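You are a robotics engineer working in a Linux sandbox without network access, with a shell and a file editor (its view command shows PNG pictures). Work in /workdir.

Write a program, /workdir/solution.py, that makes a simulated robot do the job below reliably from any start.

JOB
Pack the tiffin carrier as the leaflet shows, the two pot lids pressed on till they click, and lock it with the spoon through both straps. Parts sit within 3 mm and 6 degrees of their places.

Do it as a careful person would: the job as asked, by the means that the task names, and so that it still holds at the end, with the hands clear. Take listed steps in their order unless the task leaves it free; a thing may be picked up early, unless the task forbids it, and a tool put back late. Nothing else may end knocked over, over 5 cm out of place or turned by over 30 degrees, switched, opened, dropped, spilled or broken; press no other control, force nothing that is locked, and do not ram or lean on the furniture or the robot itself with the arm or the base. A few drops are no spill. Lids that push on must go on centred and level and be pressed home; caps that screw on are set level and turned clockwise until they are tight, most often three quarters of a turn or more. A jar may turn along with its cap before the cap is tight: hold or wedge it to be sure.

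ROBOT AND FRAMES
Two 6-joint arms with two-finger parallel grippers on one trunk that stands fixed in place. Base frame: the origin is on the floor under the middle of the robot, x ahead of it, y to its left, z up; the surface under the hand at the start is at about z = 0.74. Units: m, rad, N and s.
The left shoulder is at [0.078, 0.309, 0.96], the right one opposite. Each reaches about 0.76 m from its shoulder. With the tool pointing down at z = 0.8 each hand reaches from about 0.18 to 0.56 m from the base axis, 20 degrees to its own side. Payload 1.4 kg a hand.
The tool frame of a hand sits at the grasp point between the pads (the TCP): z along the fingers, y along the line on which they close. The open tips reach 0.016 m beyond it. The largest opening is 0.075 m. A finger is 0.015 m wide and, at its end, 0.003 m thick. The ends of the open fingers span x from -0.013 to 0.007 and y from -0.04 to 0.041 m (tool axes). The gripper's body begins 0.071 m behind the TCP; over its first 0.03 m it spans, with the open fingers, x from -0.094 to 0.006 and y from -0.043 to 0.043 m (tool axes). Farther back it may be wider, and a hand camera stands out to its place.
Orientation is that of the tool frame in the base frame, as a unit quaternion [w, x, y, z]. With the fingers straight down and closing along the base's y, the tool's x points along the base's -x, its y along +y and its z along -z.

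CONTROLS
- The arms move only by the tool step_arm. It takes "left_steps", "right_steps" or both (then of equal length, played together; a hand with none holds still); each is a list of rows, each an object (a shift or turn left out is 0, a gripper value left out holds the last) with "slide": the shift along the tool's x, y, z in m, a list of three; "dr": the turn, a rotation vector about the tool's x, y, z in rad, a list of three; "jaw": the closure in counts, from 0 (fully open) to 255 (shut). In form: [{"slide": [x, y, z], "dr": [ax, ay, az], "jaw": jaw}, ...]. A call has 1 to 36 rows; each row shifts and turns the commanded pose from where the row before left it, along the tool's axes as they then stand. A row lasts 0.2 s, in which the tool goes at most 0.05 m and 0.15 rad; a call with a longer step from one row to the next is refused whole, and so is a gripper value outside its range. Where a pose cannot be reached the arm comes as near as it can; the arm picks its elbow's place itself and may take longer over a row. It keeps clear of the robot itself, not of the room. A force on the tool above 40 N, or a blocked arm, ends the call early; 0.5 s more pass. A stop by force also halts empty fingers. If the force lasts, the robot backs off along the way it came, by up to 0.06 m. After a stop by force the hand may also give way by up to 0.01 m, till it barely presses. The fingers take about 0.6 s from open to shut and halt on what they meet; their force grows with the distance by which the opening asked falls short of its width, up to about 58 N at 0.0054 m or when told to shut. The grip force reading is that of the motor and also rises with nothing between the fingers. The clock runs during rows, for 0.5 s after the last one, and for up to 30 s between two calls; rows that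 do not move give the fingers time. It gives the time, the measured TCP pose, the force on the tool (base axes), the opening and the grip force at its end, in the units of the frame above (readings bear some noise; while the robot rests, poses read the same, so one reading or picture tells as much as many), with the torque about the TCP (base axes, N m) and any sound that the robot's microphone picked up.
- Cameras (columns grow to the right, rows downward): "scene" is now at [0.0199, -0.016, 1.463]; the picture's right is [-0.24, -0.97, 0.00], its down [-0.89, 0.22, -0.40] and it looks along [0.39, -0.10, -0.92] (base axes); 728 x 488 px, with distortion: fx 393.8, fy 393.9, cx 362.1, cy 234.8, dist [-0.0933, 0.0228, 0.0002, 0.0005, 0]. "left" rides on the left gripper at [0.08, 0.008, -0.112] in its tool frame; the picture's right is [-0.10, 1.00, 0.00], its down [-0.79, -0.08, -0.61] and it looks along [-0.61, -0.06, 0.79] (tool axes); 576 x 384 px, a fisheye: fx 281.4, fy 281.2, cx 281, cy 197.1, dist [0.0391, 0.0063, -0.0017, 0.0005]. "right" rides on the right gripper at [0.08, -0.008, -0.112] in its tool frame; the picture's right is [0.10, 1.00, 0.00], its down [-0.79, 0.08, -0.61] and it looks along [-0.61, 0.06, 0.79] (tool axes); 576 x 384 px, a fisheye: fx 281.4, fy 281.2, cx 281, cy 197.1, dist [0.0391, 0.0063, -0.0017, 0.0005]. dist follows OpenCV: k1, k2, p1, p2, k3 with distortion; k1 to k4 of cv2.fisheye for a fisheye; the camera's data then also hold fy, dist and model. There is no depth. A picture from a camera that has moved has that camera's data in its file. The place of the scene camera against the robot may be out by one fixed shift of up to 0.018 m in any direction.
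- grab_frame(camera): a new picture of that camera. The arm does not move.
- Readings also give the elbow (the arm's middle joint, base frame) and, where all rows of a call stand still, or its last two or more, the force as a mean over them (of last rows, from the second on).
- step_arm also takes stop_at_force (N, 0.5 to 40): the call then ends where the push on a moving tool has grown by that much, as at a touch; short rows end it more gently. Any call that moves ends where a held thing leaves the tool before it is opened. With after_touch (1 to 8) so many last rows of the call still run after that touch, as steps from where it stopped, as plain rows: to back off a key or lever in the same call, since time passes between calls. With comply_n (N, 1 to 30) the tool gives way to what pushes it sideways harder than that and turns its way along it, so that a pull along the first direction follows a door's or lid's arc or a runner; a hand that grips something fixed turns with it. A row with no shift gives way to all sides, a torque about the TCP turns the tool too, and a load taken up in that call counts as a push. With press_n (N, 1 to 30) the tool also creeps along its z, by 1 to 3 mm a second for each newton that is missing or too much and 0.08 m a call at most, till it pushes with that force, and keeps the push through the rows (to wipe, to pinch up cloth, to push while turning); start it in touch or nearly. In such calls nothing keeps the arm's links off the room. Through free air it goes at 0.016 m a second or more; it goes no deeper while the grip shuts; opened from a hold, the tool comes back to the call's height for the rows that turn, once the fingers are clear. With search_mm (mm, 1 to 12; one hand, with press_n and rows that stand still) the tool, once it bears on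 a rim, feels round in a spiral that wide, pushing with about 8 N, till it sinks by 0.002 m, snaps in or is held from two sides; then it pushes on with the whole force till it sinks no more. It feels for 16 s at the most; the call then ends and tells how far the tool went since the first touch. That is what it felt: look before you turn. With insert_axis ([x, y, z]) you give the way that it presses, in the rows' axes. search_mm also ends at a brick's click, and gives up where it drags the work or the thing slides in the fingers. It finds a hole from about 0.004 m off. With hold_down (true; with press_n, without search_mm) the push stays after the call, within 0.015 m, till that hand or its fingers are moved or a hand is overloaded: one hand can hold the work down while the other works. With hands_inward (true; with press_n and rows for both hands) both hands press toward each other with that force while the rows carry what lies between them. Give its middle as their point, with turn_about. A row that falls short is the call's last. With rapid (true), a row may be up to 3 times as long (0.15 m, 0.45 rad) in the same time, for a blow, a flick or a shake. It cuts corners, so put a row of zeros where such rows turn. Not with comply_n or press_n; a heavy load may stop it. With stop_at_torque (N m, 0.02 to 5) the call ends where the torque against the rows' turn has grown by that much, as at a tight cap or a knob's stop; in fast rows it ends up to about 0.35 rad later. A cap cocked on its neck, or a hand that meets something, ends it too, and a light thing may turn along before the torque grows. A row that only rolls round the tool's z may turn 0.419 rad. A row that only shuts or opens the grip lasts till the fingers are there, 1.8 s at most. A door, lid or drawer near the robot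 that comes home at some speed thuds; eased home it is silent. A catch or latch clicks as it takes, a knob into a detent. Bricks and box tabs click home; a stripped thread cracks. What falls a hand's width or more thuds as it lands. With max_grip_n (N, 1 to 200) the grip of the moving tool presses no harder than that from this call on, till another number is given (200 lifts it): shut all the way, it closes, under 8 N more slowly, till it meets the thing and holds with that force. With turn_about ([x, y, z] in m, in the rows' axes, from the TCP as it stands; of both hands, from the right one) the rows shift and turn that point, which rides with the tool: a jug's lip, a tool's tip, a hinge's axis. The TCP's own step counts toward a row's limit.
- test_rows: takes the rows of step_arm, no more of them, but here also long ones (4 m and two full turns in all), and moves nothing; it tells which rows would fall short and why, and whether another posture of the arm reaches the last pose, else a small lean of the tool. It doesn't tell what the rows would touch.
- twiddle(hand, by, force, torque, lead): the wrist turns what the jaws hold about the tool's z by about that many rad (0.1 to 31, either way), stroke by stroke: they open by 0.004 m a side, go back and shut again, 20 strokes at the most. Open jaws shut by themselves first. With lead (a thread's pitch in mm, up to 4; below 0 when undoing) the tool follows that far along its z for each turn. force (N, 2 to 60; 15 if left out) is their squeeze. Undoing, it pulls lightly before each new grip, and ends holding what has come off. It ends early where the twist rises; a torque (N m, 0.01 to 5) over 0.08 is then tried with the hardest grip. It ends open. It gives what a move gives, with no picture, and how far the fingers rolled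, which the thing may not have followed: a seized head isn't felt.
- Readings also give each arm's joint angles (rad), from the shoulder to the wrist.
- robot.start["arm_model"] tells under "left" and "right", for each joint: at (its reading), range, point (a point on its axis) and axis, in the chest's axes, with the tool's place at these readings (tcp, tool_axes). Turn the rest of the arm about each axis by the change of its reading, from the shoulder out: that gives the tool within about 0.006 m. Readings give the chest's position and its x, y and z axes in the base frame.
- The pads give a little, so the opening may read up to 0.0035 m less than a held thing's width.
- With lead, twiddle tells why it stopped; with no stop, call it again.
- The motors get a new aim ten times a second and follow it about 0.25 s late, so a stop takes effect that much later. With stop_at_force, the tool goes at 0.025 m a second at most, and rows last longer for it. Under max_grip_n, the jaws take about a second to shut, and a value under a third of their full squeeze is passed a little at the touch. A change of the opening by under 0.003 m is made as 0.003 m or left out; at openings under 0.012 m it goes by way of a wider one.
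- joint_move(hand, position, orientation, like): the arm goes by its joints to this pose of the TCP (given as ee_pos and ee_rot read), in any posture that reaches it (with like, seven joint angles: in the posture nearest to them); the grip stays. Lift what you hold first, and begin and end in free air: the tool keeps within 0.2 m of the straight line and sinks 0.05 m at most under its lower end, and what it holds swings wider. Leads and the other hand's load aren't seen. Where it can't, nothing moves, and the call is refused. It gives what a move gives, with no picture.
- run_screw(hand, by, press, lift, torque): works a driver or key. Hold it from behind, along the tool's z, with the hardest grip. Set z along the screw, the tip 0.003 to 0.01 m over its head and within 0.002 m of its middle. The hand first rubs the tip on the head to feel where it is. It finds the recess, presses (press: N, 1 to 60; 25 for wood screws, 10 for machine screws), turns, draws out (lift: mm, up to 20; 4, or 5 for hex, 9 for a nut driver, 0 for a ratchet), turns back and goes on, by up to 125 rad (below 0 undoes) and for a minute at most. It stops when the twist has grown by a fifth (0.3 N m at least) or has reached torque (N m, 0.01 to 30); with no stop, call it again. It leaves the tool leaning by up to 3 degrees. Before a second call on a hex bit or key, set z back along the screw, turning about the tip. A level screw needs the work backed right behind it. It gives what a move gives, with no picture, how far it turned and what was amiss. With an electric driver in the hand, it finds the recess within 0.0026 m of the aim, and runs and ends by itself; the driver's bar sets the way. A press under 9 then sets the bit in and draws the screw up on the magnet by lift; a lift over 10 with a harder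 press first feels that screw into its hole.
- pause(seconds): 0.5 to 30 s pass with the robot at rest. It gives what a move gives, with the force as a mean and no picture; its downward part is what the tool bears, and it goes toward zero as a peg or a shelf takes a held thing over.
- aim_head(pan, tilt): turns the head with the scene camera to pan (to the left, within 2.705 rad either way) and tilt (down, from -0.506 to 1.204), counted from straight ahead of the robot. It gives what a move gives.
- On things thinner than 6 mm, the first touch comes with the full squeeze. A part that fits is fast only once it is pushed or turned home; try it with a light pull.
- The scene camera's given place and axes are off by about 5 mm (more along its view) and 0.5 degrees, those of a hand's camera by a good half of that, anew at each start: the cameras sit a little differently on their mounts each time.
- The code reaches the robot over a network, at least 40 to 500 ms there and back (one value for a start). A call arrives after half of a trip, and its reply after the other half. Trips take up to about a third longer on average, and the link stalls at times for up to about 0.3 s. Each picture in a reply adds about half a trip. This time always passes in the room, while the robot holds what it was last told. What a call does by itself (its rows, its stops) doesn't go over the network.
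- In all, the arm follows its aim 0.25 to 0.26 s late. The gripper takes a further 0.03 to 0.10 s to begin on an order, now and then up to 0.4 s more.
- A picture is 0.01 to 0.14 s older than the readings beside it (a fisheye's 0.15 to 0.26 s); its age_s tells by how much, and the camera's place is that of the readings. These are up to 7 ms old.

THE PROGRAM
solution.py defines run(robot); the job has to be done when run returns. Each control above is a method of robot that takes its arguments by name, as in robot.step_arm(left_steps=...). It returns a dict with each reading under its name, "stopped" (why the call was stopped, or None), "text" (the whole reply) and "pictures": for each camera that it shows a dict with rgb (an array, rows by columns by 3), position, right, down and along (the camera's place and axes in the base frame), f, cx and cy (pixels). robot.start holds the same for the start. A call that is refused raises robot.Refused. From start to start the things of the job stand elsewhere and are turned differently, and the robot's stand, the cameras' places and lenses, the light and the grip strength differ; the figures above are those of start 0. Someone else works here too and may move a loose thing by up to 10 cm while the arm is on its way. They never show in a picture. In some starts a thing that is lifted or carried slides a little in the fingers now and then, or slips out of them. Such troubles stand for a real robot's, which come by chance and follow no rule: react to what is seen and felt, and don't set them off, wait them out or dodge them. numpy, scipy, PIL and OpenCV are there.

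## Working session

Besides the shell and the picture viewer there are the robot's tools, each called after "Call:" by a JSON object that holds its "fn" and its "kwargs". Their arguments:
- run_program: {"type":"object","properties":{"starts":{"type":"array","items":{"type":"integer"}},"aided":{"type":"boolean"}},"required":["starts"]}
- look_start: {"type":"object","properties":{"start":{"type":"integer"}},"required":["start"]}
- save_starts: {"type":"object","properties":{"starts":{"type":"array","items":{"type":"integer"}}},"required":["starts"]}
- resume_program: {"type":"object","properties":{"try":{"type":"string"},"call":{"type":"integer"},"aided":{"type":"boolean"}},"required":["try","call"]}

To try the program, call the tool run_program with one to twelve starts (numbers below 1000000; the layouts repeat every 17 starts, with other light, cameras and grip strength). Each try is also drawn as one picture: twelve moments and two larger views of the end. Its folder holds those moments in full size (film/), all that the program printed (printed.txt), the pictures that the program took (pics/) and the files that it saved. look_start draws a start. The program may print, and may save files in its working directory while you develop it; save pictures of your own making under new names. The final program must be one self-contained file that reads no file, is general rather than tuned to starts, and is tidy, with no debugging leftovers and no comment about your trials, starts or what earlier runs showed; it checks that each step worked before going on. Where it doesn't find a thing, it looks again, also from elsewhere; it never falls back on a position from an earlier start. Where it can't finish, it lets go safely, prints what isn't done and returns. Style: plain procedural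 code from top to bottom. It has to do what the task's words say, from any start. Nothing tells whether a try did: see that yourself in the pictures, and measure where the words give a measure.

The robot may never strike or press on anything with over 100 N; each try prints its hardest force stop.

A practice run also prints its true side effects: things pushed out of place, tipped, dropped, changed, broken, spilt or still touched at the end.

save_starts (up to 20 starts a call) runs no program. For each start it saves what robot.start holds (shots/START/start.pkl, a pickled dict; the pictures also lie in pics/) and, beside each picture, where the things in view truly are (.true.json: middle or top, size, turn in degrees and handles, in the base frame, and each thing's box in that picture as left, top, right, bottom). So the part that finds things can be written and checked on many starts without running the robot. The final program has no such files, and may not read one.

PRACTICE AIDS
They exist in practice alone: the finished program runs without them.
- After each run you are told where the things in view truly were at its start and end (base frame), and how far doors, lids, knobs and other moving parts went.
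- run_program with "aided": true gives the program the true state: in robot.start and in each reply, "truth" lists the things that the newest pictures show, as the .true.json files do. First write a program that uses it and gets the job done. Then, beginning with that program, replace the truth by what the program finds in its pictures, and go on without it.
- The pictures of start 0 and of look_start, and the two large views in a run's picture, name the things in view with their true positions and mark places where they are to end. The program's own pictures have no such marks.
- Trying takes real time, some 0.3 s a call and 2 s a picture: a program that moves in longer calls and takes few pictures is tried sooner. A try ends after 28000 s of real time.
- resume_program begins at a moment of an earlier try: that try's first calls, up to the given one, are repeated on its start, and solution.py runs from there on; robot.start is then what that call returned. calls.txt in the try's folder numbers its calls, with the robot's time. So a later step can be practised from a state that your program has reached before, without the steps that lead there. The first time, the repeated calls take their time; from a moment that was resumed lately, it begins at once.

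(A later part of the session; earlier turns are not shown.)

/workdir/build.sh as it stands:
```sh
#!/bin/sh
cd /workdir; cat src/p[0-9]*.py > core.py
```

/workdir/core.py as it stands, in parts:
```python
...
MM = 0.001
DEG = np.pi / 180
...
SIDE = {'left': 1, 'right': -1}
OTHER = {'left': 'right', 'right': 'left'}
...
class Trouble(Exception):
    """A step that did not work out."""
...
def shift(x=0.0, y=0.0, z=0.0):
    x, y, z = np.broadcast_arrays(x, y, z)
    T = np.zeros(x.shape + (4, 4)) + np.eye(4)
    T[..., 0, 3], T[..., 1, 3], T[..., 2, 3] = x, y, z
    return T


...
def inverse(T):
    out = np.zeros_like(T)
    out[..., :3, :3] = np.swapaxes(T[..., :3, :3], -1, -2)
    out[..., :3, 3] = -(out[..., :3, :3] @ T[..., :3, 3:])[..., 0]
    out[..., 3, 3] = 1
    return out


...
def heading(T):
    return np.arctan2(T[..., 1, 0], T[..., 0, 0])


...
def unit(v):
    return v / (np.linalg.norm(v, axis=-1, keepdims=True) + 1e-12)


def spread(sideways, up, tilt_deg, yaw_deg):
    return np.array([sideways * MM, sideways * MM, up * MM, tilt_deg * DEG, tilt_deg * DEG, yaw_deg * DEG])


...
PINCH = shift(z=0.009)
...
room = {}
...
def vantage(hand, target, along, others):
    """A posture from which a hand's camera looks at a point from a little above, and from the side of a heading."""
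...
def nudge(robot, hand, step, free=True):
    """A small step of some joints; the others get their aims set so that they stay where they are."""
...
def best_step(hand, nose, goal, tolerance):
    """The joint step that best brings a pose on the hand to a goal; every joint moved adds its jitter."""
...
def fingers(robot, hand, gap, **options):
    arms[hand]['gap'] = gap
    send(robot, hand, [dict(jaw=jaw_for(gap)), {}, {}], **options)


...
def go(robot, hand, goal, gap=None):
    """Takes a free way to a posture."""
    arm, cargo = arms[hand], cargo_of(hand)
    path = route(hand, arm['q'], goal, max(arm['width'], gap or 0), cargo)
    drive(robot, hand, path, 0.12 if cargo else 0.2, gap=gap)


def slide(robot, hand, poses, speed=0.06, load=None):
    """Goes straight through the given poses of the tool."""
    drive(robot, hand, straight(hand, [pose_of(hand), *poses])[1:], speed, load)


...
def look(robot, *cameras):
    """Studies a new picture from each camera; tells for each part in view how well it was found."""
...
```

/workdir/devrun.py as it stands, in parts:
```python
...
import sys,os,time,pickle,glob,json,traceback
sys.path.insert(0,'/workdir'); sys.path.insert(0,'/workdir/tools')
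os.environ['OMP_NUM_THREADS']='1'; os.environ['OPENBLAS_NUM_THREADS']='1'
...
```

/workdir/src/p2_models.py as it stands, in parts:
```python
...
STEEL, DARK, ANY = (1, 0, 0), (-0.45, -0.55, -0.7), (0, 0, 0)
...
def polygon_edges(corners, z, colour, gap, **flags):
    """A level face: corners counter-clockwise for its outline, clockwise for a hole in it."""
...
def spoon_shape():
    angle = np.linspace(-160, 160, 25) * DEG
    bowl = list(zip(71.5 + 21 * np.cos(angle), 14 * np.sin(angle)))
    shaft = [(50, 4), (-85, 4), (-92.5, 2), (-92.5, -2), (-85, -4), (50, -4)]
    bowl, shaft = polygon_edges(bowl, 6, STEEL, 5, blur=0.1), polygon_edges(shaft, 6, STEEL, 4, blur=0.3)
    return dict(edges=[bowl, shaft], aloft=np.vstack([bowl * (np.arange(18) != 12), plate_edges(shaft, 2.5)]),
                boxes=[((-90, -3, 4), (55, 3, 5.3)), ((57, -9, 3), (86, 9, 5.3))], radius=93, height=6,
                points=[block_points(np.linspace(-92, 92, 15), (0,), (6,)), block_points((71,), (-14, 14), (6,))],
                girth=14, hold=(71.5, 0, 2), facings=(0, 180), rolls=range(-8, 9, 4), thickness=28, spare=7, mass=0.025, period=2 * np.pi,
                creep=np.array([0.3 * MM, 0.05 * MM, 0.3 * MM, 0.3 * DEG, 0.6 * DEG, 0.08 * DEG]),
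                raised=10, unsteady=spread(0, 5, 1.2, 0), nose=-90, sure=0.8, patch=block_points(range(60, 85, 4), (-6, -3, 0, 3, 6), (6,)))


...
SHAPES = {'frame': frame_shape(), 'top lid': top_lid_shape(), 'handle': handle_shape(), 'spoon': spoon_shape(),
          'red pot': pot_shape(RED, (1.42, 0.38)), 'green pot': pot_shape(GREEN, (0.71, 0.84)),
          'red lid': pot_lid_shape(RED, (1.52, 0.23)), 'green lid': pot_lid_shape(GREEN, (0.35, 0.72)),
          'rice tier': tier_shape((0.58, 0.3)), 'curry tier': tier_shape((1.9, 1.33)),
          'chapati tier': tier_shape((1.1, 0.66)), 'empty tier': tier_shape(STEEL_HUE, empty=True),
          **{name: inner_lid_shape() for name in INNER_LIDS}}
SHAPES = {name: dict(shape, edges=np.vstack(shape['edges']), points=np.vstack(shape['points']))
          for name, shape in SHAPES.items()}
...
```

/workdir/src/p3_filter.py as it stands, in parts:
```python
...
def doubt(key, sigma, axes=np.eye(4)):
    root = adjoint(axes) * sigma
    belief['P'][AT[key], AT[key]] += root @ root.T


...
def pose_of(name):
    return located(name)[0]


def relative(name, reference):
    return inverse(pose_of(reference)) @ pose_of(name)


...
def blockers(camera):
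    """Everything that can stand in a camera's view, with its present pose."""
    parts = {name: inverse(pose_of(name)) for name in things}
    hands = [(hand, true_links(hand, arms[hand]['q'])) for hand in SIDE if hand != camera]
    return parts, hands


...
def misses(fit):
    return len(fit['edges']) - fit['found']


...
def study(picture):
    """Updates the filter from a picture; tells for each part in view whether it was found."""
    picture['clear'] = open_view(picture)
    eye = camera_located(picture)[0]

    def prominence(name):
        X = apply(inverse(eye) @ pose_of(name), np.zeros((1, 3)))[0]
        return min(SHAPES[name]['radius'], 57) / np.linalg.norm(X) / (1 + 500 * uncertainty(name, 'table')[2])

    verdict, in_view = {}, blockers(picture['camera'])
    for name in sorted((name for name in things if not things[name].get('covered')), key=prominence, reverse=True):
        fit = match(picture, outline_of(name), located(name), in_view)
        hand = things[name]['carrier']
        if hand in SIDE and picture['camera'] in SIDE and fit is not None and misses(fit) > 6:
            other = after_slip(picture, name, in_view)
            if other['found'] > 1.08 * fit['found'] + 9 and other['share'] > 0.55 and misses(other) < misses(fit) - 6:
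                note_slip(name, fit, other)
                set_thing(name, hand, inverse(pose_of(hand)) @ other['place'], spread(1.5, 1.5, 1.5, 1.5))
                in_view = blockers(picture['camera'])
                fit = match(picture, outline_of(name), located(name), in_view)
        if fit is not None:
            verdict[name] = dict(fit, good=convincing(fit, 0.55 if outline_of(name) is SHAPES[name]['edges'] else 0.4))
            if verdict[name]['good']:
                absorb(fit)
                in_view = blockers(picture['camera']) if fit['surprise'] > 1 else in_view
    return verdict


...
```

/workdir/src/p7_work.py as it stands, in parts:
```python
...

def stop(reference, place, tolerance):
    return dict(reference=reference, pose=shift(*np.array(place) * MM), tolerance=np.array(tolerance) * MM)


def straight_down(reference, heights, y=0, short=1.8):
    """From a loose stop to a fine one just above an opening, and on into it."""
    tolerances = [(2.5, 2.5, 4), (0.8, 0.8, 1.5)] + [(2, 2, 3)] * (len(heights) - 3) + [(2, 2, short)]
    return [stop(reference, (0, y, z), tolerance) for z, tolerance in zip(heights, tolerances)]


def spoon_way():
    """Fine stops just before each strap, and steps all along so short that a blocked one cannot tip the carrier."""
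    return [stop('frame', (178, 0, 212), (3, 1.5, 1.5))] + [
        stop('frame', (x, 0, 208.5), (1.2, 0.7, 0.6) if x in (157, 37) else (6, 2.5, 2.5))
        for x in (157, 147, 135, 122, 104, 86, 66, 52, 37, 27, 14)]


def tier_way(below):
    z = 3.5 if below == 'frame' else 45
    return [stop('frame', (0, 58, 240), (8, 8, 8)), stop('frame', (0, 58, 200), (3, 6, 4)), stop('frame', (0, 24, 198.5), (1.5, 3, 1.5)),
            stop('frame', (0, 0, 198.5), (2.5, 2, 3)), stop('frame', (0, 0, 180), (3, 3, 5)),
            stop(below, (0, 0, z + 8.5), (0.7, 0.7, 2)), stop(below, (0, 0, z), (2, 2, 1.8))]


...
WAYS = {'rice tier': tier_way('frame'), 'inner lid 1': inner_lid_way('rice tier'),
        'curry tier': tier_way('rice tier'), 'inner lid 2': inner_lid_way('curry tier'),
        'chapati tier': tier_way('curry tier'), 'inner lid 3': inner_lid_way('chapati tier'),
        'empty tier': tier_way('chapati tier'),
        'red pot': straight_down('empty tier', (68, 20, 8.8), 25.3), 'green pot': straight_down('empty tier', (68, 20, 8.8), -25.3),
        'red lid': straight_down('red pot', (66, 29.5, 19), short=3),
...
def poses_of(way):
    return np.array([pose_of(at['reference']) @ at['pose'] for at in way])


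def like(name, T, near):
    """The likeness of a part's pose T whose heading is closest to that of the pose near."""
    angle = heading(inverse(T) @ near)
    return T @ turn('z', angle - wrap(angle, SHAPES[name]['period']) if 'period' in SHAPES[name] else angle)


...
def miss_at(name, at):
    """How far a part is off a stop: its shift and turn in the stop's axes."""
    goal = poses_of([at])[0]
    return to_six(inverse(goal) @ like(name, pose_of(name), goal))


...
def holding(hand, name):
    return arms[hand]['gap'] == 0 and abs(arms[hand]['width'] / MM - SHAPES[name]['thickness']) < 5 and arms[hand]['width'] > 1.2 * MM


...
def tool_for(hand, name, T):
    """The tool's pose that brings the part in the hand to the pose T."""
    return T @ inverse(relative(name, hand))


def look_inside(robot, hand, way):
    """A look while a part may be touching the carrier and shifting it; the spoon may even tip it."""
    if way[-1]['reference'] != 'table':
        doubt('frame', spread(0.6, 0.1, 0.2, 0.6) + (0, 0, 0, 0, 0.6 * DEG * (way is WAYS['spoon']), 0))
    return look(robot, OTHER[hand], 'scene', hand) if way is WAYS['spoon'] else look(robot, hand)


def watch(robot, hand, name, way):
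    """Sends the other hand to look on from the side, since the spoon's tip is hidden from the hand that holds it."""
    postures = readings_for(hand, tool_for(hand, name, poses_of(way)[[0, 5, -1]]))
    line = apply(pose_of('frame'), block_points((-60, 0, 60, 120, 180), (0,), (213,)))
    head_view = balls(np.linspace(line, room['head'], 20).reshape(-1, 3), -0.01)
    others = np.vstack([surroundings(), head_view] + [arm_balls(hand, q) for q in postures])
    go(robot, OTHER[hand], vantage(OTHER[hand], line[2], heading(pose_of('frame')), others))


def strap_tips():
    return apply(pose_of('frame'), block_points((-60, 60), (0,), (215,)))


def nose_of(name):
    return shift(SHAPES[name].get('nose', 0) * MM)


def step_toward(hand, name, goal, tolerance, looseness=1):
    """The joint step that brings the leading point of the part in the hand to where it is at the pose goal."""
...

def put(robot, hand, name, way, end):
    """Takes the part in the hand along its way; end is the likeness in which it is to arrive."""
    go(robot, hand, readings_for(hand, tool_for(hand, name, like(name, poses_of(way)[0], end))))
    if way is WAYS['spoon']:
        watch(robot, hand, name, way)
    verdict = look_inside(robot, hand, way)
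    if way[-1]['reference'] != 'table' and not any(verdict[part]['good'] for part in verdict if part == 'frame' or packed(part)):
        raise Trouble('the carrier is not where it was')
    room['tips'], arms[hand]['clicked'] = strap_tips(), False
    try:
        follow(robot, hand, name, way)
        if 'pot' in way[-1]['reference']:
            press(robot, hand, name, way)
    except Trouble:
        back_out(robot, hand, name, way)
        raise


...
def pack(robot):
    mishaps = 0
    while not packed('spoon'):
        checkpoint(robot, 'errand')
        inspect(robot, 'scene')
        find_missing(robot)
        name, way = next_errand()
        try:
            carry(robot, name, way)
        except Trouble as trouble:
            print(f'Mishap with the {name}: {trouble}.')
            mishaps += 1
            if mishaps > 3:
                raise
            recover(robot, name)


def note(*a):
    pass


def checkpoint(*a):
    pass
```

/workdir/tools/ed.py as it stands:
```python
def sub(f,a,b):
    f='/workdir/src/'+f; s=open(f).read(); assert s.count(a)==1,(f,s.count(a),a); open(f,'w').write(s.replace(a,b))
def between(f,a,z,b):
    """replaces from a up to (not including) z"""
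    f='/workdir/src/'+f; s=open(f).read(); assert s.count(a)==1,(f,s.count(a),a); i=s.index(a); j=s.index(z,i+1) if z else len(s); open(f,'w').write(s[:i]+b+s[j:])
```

View /workdir/view/a.png

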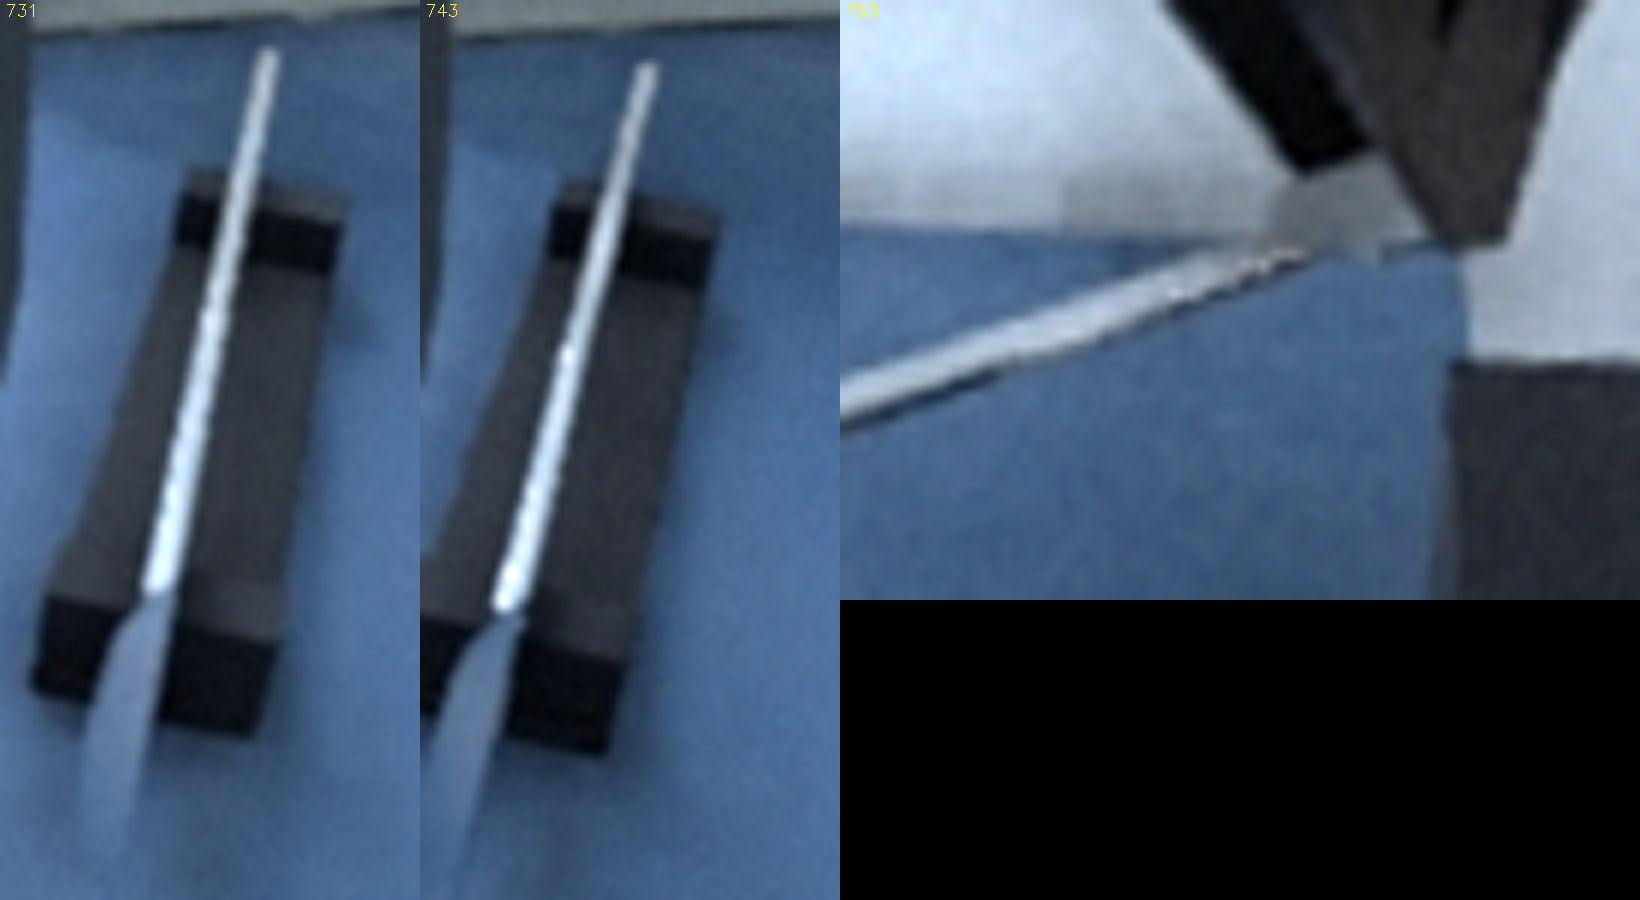

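```bash
cd /workdir/tools; export OMP_NUM_THREADS=1; cat > /tmp/e.py <<'E'
import sys; sys.path.insert(0,'/workdir/tools')
from ed import *
sub('p3_filter.py',"if hand in SIDE and picture['camera'] in SIDE and fit is not None and misses(fit) > 6:","if hand == picture['camera'] and fit is not None and misses(fit) > 6:")
sub('p3_filter.py',"                in_view = blockers(picture['camera'])\n                fit = match","                in_view = blockers(hand)\n                fit = match")
between('p7_work.py','def stop(reference','def straight_down','''def stop(reference, place, tolerance, degrees=1.0):
    turns = degrees * np.array([DEG, DEG, max(0.8 * DEG, 0.015 * tolerance[1])])
    return dict(reference=reference, pose=shift(*np.array(place) * MM), tolerance=np.r_[np.array(tolerance) * MM, turns])


''')
between('p7_work.py','def spoon_way','def tier_way','''def spoon_way():
    """Fine stops just before each strap, and steps all along so short that a blocked one cannot tip the carrier."""
    fine = {157: ((1.2, 0.9, 0.5), 0.6), 37: ((1.5, 1.2, 0.8), 0.7), 14: ((1, 4, 4), 2)}
    return [stop('frame', (176, 0, 211), (3, 1.5, 1.5))] + [
        stop('frame', (x, 0, 208.5), *fine.get(x, ((4, 3, 3.5), 1.6))) for x in (157, 147, 135, 122, 104, 86, 66, 52, 37, 27, 14)]


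''')
between('p7_work.py','def look_inside','def watch','''def look_inside(robot, hand, way):
    """A look while a part may be touching the carrier and shifting it; the full carrier hardly moves."""
    if way is WAYS['spoon']:
        doubt('frame', spread(0.2, 0.03, 0.05, 0.1))
        return look(robot, OTHER[hand], 'scene', hand)
    if way[-1]['reference'] != 'table':
        doubt('frame', spread(0.6, 0.1, 0.2, 0.6))
    return look(robot, hand)


''')
sub('p7_work.py','''    go(robot, OTHER[hand], vantage(OTHER[hand], line[2], heading(pose_of('frame')), others))
''','''    go(robot, OTHER[hand], vantage(OTHER[hand], line[2], heading(pose_of('frame')), others))
    loosen(hand, name)
''')
sub('p7_work.py','''def watch(''','''def loosen(hand, name):
    """Allows for a part having swung between the fingers."""
    doubt(name, np.array([MM, 0, MM, 0, 1.5 * DEG, 0]), relative(hand, name) @ PINCH)


def watch(''')
between('p7_work.py','def nose_of','def put(','''def step_toward(hand, name, goal, tolerance):
    """The joint step that brings the leading point of the part in the hand to where it is at the pose goal."""
    nose = shift(SHAPES[name].get('nose', 0) * MM)
    tolerance = tolerance if 'period' in SHAPES[name] else np.r_[tolerance[:5], 0.3]
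    return best_step(hand, inverse(pose_of(hand)) @ like(name, pose_of(name), goal) @ nose, goal @ nose, tolerance)


def align(robot, hand, name, way, at):
    """Nudges and looks in turn till the part in the hand is at a stop."""
    for _ in range(4):
        for count in range(4):
            step = step_toward(hand, name, poses_of([at])[0], at['tolerance'])
            if not step.any():
                break
            nudge(robot, hand, step)
        if count == 0:
            return
        look_inside(robot, hand, way)
        if way[-1]['reference'] != 'table' and np.linalg.norm(strap_tips() - room['tips'], axis=1).max() > 0.007:
            raise Trouble('the carrier is being pushed')


def advance(robot, hand, name, way, start, end, last):
    """Goes from one stop to the next, if near by the joints that keep the line best; tells whether the part got there."""
    for beyond in (0.002 * (last and name != 'spoon'), 0.003):
        a, b = poses_of([start, end])
        line = unit((inverse(b) @ a)[:3, 3])
        goal, turns = b @ shift(*-beyond * line), np.array([1, 0.8, 0.6] if name == 'spoon' else [1.5, 1.5, 1.2]) * DEG
        if np.linalg.norm(goal[:3, 3] - pose_of(name)[:3, 3]) > 0.026:
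            slide(robot, hand, [tool_for(hand, name, like(name, goal, pose_of(name)))])
        else:
            nudge(robot, hand, step_toward(hand, name, goal, np.r_[(0.5 + 2 * line ** 2) * MM, turns]), free=False)
        if name == 'spoon' and miss_at(name, end)[:3] @ line > 0.006:
            note('step', name, end)
            return False
        look_inside(robot, hand, way)
        note('step', name, end)
        if not holding(hand, name):
            raise Trouble(f'the {name} has slipped out')
        if miss_at(name, end)[:3] @ line < max(end['tolerance'][:3] @ line ** 2, 0 if last else 0.004):
            return True
    return False


TAPS = 1.3 * np.array([(0, 0), (0, 1), (0, -1), (1, 0), (-1, 0), (0, 2), (1.4, -1.4), (1.4, 1.4), (-1.4, 1.4), (-1.4, -1.4), (0, 0)])


def follow(robot, hand, name, way):
    """Leads a part from stop to stop; where it is held up, it goes back and tries a little to the side."""
    offset = np.zeros(3)
    for index in range(len(way) - 1):
        a, b = poses_of(way[index:index + 2])
        across = np.delete(np.eye(3), np.argmax(np.abs(inverse(b) @ a)[:3, 3]), 0)
        for aside in offset + TAPS * MM @ across:
            start, end = [dict(at, pose=at['pose'] @ shift(*aside)) for at in way[index:index + 2]]
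            align(robot, hand, name, way, start)
            note('aligned', name, way[index])
            if index == len(way) - 2 or name == 'spoon' and index in (1, 9):
                checkpoint(robot, name + ' hover')
            if advance(robot, hand, name, way, start, end, index == len(way) - 2):
                offset = aside
                break
            note('BLOCKED', name, end)
            slide(robot, hand, [shift(*(poses_of([start])[0] - pose_of(name))[:3, 3]) @ pose_of(hand)])
            loosen(hand, name)
            doubt('frame', spread(0.5, 0, 0, 0.3))
            look_inside(robot, hand, way)
        else:
            raise Trouble(f'the {name} does not go in')
    if way is WAYS['spoon']:
        align(robot, hand, name, way, end)


''')
sub('p7_work.py',"poses_of(way)[[0, 5, -1]]","poses_of(way)[[0, 5, -1]]")
sub('p7_work.py',"            if mishaps > 3:","            if mishaps > 7:")
sub('p2_models.py',"polygon_edges(bowl, 6, STEEL, 5, blur=0.1), polygon_edges(shaft, 6, STEEL, 4, blur=0.3)","polygon_edges(bowl, 6, STEEL, 5, blur=0.1), polygon_edges(shaft, 6, STEEL, 4, blur=0.3)")
E
python /tmp/e.py; cd ..; ./build.sh; python -c "import core"
```

```text
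(no output)
```

Call:
{"fn": "run_program", "kwargs": {"starts": [52,54,56,58,61,64]}}

```text
start 52: the program ran to its end; ended at 1115 s after 472 calls; force stops 0; side effects: none; picture: runs/023_start52/film.png
truly, at the start (base frame, m): tiffin frame middle [0.391, 0.005, 0.854], turned -90.0 degrees; rice tier middle [0.539, 0.062, 0.765], turned -99.0 degrees; inner lid middle [0.288, -0.135, 0.747], turned 91.0 degrees; curry tier middle [0.49, 0.315, 0.765], turned -90.0 degrees; inner lid middle [0.401, -0.31, 0.747], turned -99.0 degrees; chapati tier middle [0.312, 0.178, 0.765], turned 29.0 degrees; inner lid middle [0.533, -0.136, 0.747], turned -89.0 degrees; empty tier middle [0.3, 0.342, 0.765], turned -2.0 degrees; green chutney pot middle [0.466, 0.425, 0.753], turned 34.0 degrees; red pickle pot middle [0.632, 0.327, 0.753], turned -130.0 degrees; top lid middle [0.358, -0.447, 0.75], turned -172.0 degrees; carrying handle middle [0.281, 0.005, 0.764], turned -88.0 degrees; locking spoon middle [0.5, -0.385, 0.756], turned -91.0 degrees; green pot lid middle [0.193, -0.183, 0.745], turned -84.0 degrees; red pot lid middle [0.197, -0.022, 0.745], turned -81.0 degrees
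truly, at the end (base frame, m): tiffin frame middle [0.405, -0.176, 0.854], turned -147.0 degrees; rice tier middle [0.406, -0.176, 0.77], turned -147.0 degrees; curry tier middle [0.407, -0.175, 0.815], turned -146.0 degrees; chapati tier middle [0.406, -0.175, 0.86], turned 33.0 degrees; empty tier middle [0.406, -0.175, 0.905], turned 33.0 degrees; green chutney pot middle [0.392, -0.153, 0.901], turned -123.0 degrees; red pickle pot middle [0.421, -0.196, 0.901], turned -101.0 degrees; top lid middle [0.358, -0.447, 0.75], turned -172.0 degrees; carrying handle middle [0.281, 0.005, 0.764], turned -88.0 degrees; locking spoon middle [0.5, -0.385, 0.756], turned -91.0 degrees; green pot lid middle [0.193, -0.183, 0.745], turned -84.0 degrees; red pot lid middle [0.197, -0.022, 0.745], turned -81.0 degrees; sealing ring middle [0.345, 0.58, 0.745], turned -90.0 degrees
  REENTER[16] red pot right moved [-435 -355] turned 0
  REENTER[19] red pot left moved [435 356] turned -0
Mishap with the red lid: no hand can take the red lid to its place.
Mishap with the red lid: no hand can take the red lid to its place.
Mishap with the red lid: no hand can take the red lid to its place.
Mishap with the red lid: no hand can take the red lid to its place.
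Mishap with the red lid: no hand can take the red lid to its place.
Mishap with the red lid: no hand can take the red lid to its place.
Mishap with the red lid: no hand can take the red lid to its place.
Mishap with the red lid: no hand can take the red lid to its place.
===== green pot right 0.9 lean 0 [ 0.  0. 31.] empty tier [ 397.9 -143.2]
core.Trouble: no hand can take the red lid to its place

start 54: the program ran to its end; ended at 837 s after 374 calls; force stops 1, the hardest at 40 N; side effects: none; picture: runs/023_start54/film.png
truly, at the start (base frame, m): tiffin frame middle [0.459, 0.004, 0.854], turned -87.0 degrees; rice tier middle [0.55, 0.15, 0.765], turned -90.0 degrees; inner lid middle [0.385, -0.148, 0.747], turned -157.0 degrees; curry tier middle [0.554, 0.324, 0.765], turned -87.0 degrees; inner lid middle [0.369, -0.321, 0.747], turned -115.0 degrees; chapati tier middle [0.363, 0.147, 0.765], turned 3.0 degrees; inner lid middle [0.698, -0.267, 0.747], turned -72.0 degrees; empty tier middle [0.333, 0.32, 0.765], turned -171.0 degrees; green chutney pot middle [0.7, 0.353, 0.753], turned 148.0 degrees; red pickle pot middle [0.634, 0.461, 0.753], turned 76.0 degrees; top lid middle [0.453, -0.486, 0.75], turned -173.0 degrees; carrying handle middle [0.586, -0.065, 0.764], turned -97.0 degrees; locking spoon middle [0.553, -0.37, 0.756], turned -91.0 degrees; green pot lid middle [0.308, 0.036, 0.745], turned -80.0 degrees; red pot lid middle [0.264, -0.031, 0.745], turned -94.0 degrees; spoon rest middle [0.553, -0.365, 0.748], turned -91.0 degrees
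truly, at the end (base frame, m): tiffin frame middle [0.358, -0.108, 0.854], turned -134.0 degrees; rice tier middle [0.359, -0.107, 0.77], turned 47.0 degrees; curry tier middle [0.358, -0.107, 0.815], turned 47.0 degrees; chapati tier middle [0.358, -0.107, 0.86], turned 47.0 degrees; empty tier middle [0.358, -0.107, 0.905], turned 47.0 degrees; green chutney pot middle [0.7, 0.353, 0.753], turned 148.0 degrees; red pickle pot middle [0.634, 0.461, 0.753], turned 76.0 degrees; top lid middle [0.453, -0.486, 0.75], turned -173.0 degrees; carrying handle middle [0.586, -0.065, 0.764], turned -97.0 degrees; locking spoon middle [0.553, -0.37, 0.756], turned -91.0 degrees; green pot lid middle [0.308, 0.036, 0.745], turned -80.0 degrees; red pot lid middle [0.264, -0.031, 0.745], turned -94.0 degrees; tube holder middle [0.54, 0.57, 0.757], turned -90.0 degrees; gauge tube middle [0.54, 0.57, 0.822], turned -90.0 degrees; gauge cap middle [0.525, 0.643, 0.754], turned -90.0 degrees; sealing ring middle [0.395, 0.58, 0.745], turned -90.0 degrees
  REENTER[10] red pot right moved [-377 -511] turned -0
  REENTER[16] red pot right moved [2 13] turned -0
  REENTER[19] red pot left moved [-1 26] turned 0
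  REENTER[21] red pot left moved [374 473] turned 0
Mishap with the inner lid 1: the inner lid 1 is not where it was.
  REENTER[36] inner lid 1 scene moved [73 -43] turned -0
   SLIP rice tier 52 67 [-3.1  2.4 -3.1  1.4  2.4 -0.9]
   SLIP empty tier 57 79 [-0.5  0.6  0.1  0.1 -0.2  2.2]
Mishap with the red pot: the red pot is not where it was.
===== red pot left 1.2 lean 24 [-3.7  0.  30.2] table [240.  40.]
core.Trouble: the left hand was stopped: stopped in row 8 (left hand): the force on the tool passed its limit at 40 N (the readings are from after the stop); the commanded pose is now the measured one

start 56: the program ran to its end; ended at 2475 s after 1840 calls; force stops 0; side effects: none; picture: runs/023_start56/film.png
truly, at the start (base frame, m): tiffin frame middle [0.51, -0.1, 0.854], turned -90.0 degrees; rice tier middle [0.601, 0.056, 0.765], turned -91.0 degrees; inner lid middle [0.374, -0.261, 0.747], turned -92.0 degrees; curry tier middle [0.582, 0.208, 0.765], turned -89.0 degrees; inner lid middle [0.379, -0.41, 0.747], turned -90.0 degrees; chapati tier middle [0.402, 0.059, 0.765], turned 175.0 degrees; inner lid middle [0.554, -0.246, 0.747], turned -178.0 degrees; empty tier middle [0.412, 0.231, 0.765], turned -166.0 degrees; green chutney pot middle [0.566, 0.329, 0.753], turned -34.0 degrees; red pickle pot middle [0.711, 0.227, 0.753], turned 113.0 degrees; top lid middle [0.404, -0.591, 0.75], turned -101.0 degrees; carrying handle middle [0.381, -0.097, 0.764], turned -85.0 degrees; locking spoon middle [0.582, -0.446, 0.756], turned -119.0 degrees; green pot lid middle [0.304, -0.048, 0.745], turned -102.0 degrees; red pot lid middle [0.301, -0.122, 0.745], turned -103.0 degrees; sealing ring middle [0.445, 0.48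, 0.745], turned -90.0 degrees
truly, at the end (base frame, m): tiffin frame middle [0.467, -0.285, 0.854], turned -159.0 degrees; rice tier middle [0.468, -0.285, 0.77], turned -159.0 degrees; curry tier middle [0.469, -0.285, 0.815], turned -160.0 degrees; chapati tier middle [0.468, -0.285, 0.86], turned -160.0 degrees; empty tier middle [0.468, -0.284, 0.905], turned 20.0 degrees; top lid middle [0.469, -0.284, 0.935], turned -58.0 degrees; carrying handle middle [0.469, -0.286, 0.97], turned -159.0 degrees; locking spoon middle [0.454, -0.289, 0.958], turned -160.0 degrees
  REENTER[10] red pot right moved [3 -17] turned 0
  REENTER[12] red pot right moved [0 7] turned 0
  REENTER[12] red lid right moved [3 14] turned -0
  REENTER[16] red lid right moved [-424 -372] turned 0
  REENTER[16] red pot right moved [411 360] turned -0
Mishap with the inner lid 1: the inner lid 1 is not where it was.
  REENTER[35] inner lid 1 scene moved [-75 33] turned -0
   SLIP red lid 28 42 [-0.3  0.2  0.4 -1.7  9.  -0.3]
Mishap with the spoon: the spoon does not go in.
Mishap with the spoon: the spoon does not go in.
Mishap with the spoon: the spoon does not go in.
   SLIP spoon 7 18 [ 3.5 -1.1  8.7 -0.1 11.8  1.2]
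===== spoon right 1.1 lean 8 [72.8 -0.  10.9] frame [ 416.6 -282.1]
   p[1840] scene hane!:0.32/2 topd!:0.06/0 frae!:0.02/0 spon:0.83/1

start 58: the program ran to its end; ended at 1420 s after 765 calls; force stops 0; side effects: tf handle is still touched; picture: runs/023_start58/film.png
truly, at the start (base frame, m): tiffin frame middle [0.546, -0.228, 0.854], turned -4.0 degrees; rice tier middle [0.534, 0.058, 0.765], turned -88.0 degrees; inner lid middle [0.333, -0.267, 0.747], turned 81.0 degrees; curry tier middle [0.548, 0.211, 0.765], turned -90.0 degrees; inner lid middle [0.466, -0.439, 0.747], turned -94.0 degrees; chapati tier middle [0.31, 0.085, 0.765], turned -108.0 degrees; inner lid middle [0.706, -0.368, 0.747], turned 177.0 degrees; empty tier middle [0.324, 0.273, 0.765], turned 171.0 degrees; green chutney pot middle [0.447, 0.324, 0.753], turned 178.0 degrees; red pickle pot middle [0.54, 0.376, 0.753], turned 64.0 degrees; top lid middle [0.3, -0.543, 0.75], turned 54.0 degrees; carrying handle middle [0.4, -0.108, 0.764], turned 109.0 degrees; locking spoon middle [0.564, -0.433, 0.756], turned -86.0 degrees; green pot lid middle [0.24, -0.071, 0.745], turned -90.0 degrees; red pot lid middle [0.529, -0.063, 0.745], turned 154.0 degrees; sealing ring middle [0.395, 0.48, 0.745], turned -90.0 degrees
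truly, at the end (base frame, m): tiffin frame middle [0.364, -0.132, 0.854], turned 40.0 degrees; rice tier middle [0.365, -0.132, 0.77], turned -139.0 degrees; curry tier middle [0.365, -0.131, 0.815], turned -139.0 degrees; chapati tier middle [0.364, -0.132, 0.86], turned -140.0 degrees; empty tier middle [0.364, -0.131, 0.905], turned 40.0 degrees; green chutney pot middle [0.348, -0.111, 0.901], turned 20.0 degrees; top lid middle [0.365, -0.13, 0.935], turned 124.0 degrees; carrying handle middle [0.411, -0.101, 1.057], turned 41.0 degrees; locking spoon middle [0.564, -0.433, 0.756], turned -86.0 degrees; green pot lid middle [0.348, -0.111, 0.912], turned -178.0 degrees; red pot lid middle [0.38, -0.149, 0.912], turned 150.0 degrees; tiffin leaflet middle [0.732, -0.038, 0.873], turned -88.0 degrees
  REENTER[10] red lid right moved [28 473] turned -0
  REENTER[14] red lid right moved [-29 -474] turned 0
Mishap with the frame: no free way for the right hand.
Mishap with the curry tier: the curry tier is not where it was.
  REENTER[198] curry tier scene moved [62 72] turned -4
Mishap with the handle: the handle does not go in.
===== handle right 0.9 lean 14 [-1.3  1.9 47.7] frame [ 375.8 -135.9]
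core.Trouble: no free way for the right hand

start 61: the program ran to its end; ended at 1743 s after 965 calls; force stops 0; side effects: none; picture: runs/023_start61/film.png
truly, at the start (base frame, m): tiffin frame middle [0.408, 0.002, 0.854], turned -94.0 degrees; rice tier middle [0.494, 0.154, 0.765], turned -91.0 degrees; inner lid middle [0.254, -0.245, 0.747], turned 86.0 degrees; curry tier middle [0.49, 0.315, 0.765], turned -90.0 degrees; inner lid middle [0.423, -0.319, 0.747], turned -91.0 degrees; chapati tier middle [0.259, 0.093, 0.765], turned -83.0 degrees; inner lid middle [0.405, -0.171, 0.747], turned 75.0 degrees; empty tier middle [0.288, 0.369, 0.765], turned 15.0 degrees; green chutney pot middle [0.61, 0.276, 0.753], turned -138.0 degrees; red pickle pot middle [0.424, 0.427, 0.753], turned 82.0 degrees; top lid middle [0.276, -0.432, 0.75], turned -21.0 degrees; carrying handle middle [0.297, -0.066, 0.764], turned -87.0 degrees; locking spoon middle [0.516, -0.32, 0.756], turned -92.0 degrees; green pot lid middle [0.536, -0.02, 0.745], turned 51.0 degrees; red pot lid middle [0.212, -0.023, 0.745], turned -85.0 degrees; spoon rest middle [0.516, -0.315, 0.748], turned -92.0 degrees
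truly, at the end (base frame, m): tiffin frame middle [0.328, -0.062, 0.854], turned -122.0 degrees; rice tier middle [0.329, -0.061, 0.77], turned 58.0 degrees; curry tier middle [0.327, -0.06, 0.815], turned -122.0 degrees; chapati tier middle [0.327, -0.06, 0.86], turned -122.0 degrees; empty tier middle [0.327, -0.06, 0.905], turned -122.0 degrees; top lid middle [0.326, -0.059, 0.935], turned 66.0 degrees; carrying handle middle [0.327, -0.062, 0.97], turned -122.0 degrees; locking spoon middle [0.308, -0.092, 0.95], turned -121.0 degrees; sealing ring middle [0.345, 0.58, 0.745], turned -90.0 degrees
Mishap with the spoon: the right hand was stopped: stopped in row 3 (right hand): the held thing left the tool; the commanded pose is now the measured
Mishap with the spoon: no hand can take the spoon to its place.
Mishap with the spoon: no hand can take the spoon to its place.
Mishap with the spoon: no hand can take the spoon to its place.
Mishap with the spoon: no hand can take the spoon to its place.
Mishap with the spoon: no hand can take the spoon to its place.
Mishap with the spoon: no hand can take the spoon to its place.
Mishap with the spoon: no hand can take the spoon to its place.
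===== spoon right 2.0 lean 16 [74.  -0.6 10.6] frame [320.7 -69. ]
core.Trouble: no hand can take the spoon to its place

start 64: the program ran to its end; ended at 1228 s after 694 calls; force stops 2, the hardest at 40 N; side effects: tf spoon is still touched; picture: runs/023_start64/film.png
truly, at the start (base frame, m): tiffin frame middle [0.455, -0.102, 0.854], turned -94.0 degrees; rice tier middle [0.538, 0.094, 0.765], turned -109.0 degrees; inner lid middle [0.383, -0.251, 0.747], turned 103.0 degrees; curry tier middle [0.72, 0.169, 0.765], turned -126.0 degrees; inner lid middle [0.475, -0.391, 0.747], turned -80.0 degrees; chapati tier middle [0.39, 0.075, 0.765], turned -90.0 degrees; inner lid middle [0.518, -0.256, 0.747], turned -84.0 degrees; empty tier middle [0.303, 0.238, 0.765], turned -99.0 degrees; green chutney pot middle [0.427, 0.311, 0.753], turned -101.0 degrees; red pickle pot middle [0.637, 0.324, 0.753], turned 158.0 degrees; top lid middle [0.371, -0.55, 0.75], turned 109.0 degrees; carrying handle middle [0.337, -0.093, 0.764], turned -94.0 degrees; locking spoon middle [0.597, -0.457, 0.756], turned -94.0 degrees; green pot lid middle [0.283, 0.051, 0.745], turned -82.0 degrees; red pot lid middle [0.268, -0.213, 0.745], turned -59.0 degrees
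truly, at the end (base frame, m): tiffin frame middle [0.434, -0.129, 0.854], turned -143.0 degrees; rice tier middle [0.435, -0.129, 0.77], turned 37.0 degrees; curry tier middle [0.436, -0.129, 0.815], turned -143.0 degrees; chapati tier middle [0.435, -0.129, 0.86], turned -143.0 degrees; empty tier middle [0.435, -0.128, 0.905], turned -142.0 degrees; green chutney pot middle [0.42, -0.107, 0.901], turned 99.0 degrees; top lid middle [0.436, -0.129, 0.935], turned 175.0 degrees; carrying handle middle [0.435, -0.128, 0.97], turned -143.0 degrees; locking spoon middle [0.563, -0.445, 0.747], turned -94.0 degrees; green pot lid middle [0.42, -0.107, 0.912], turned 153.0 degrees; red pot lid middle [0.452, -0.148, 0.912], turned 92.0 degrees; spoon rest middle [0.597, -0.452, 0.748], turned -94.0 degrees; tiffin leaflet middle [0.76, -0.193, 0.873], turned -89.0 degrees
Mishap with the inner lid 2: the inner lid 2 is not where it was.
  REENTER[259] inner lid 2 scene moved [-84 49] turned 0
Mishap with the inner lid 3: the inner lid 3 is not where it was.
Mishap with the spoon: the right hand was stopped: stopped in row 12 (right hand): the force on the tool passed its limit at 40 N (the readings are fr
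===== spoon right 2.4 lean 8 [71.5 -1.3 10.9] frame [ 410.2 -150.7]
core.Trouble: the right hand was stopped: stopped in row 8 (right hand): the force on the tool passed its limit at 40 N (the readings are from after the stop); the commanded pose is now the measured o
```

```bash
cd /workdir; ls; wc -l src/*.py; cat solution.py
```

```text
__pycache__
build.sh
core.py
devrun.py
lib0.py
pics
plan6.py
rec.py
resume.json
runs
shots
solution.py
src
start0
tools
view
  184 src/p1_math.py
  246 src/p2_models.py
  495 src/p3_filter.py
  256 src/p4_plan.py
  185 src/p5_move.py
  223 src/p6_find.py
  426 src/p7_work.py
 2015 total
import sys
sys.path.insert(0,'/workdir')
from devrun import *
def run(robot):
    out=sys.stdout; sys.stdout=open('trace.txt','w',buffering=1)
    try:
        if robot.start['t']>0.5:
            resume=json.load(open('/workdir/resume.json')); run_,call=resume['run'],resume['call']
            load(f'/workdir/runs/{run_}/ck_{call}.pkl'); robot=hook(robot,first=call)
        else:
            robot=hook(robot); begin_belief(); begin_arms(robot); survey(robot)
        pack(robot)
        for h in SIDE: park(robot,h)
        C.look(robot,'scene')
    except Exception: traceback.print_exc(file=sys.stdout)
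    sys.stdout.close(); sys.stdout=out
    L=open('trace.txt').read().split('\n')
    print('\n'.join([l[:150] for l in L if l.startswith('Mishap') or 'REENTER' in l or 'SLIP' in l][:12]+[l[:150] for l in L if l.startswith('=====')][-1:]+[l[:200] for l in L[-2:]]))
```

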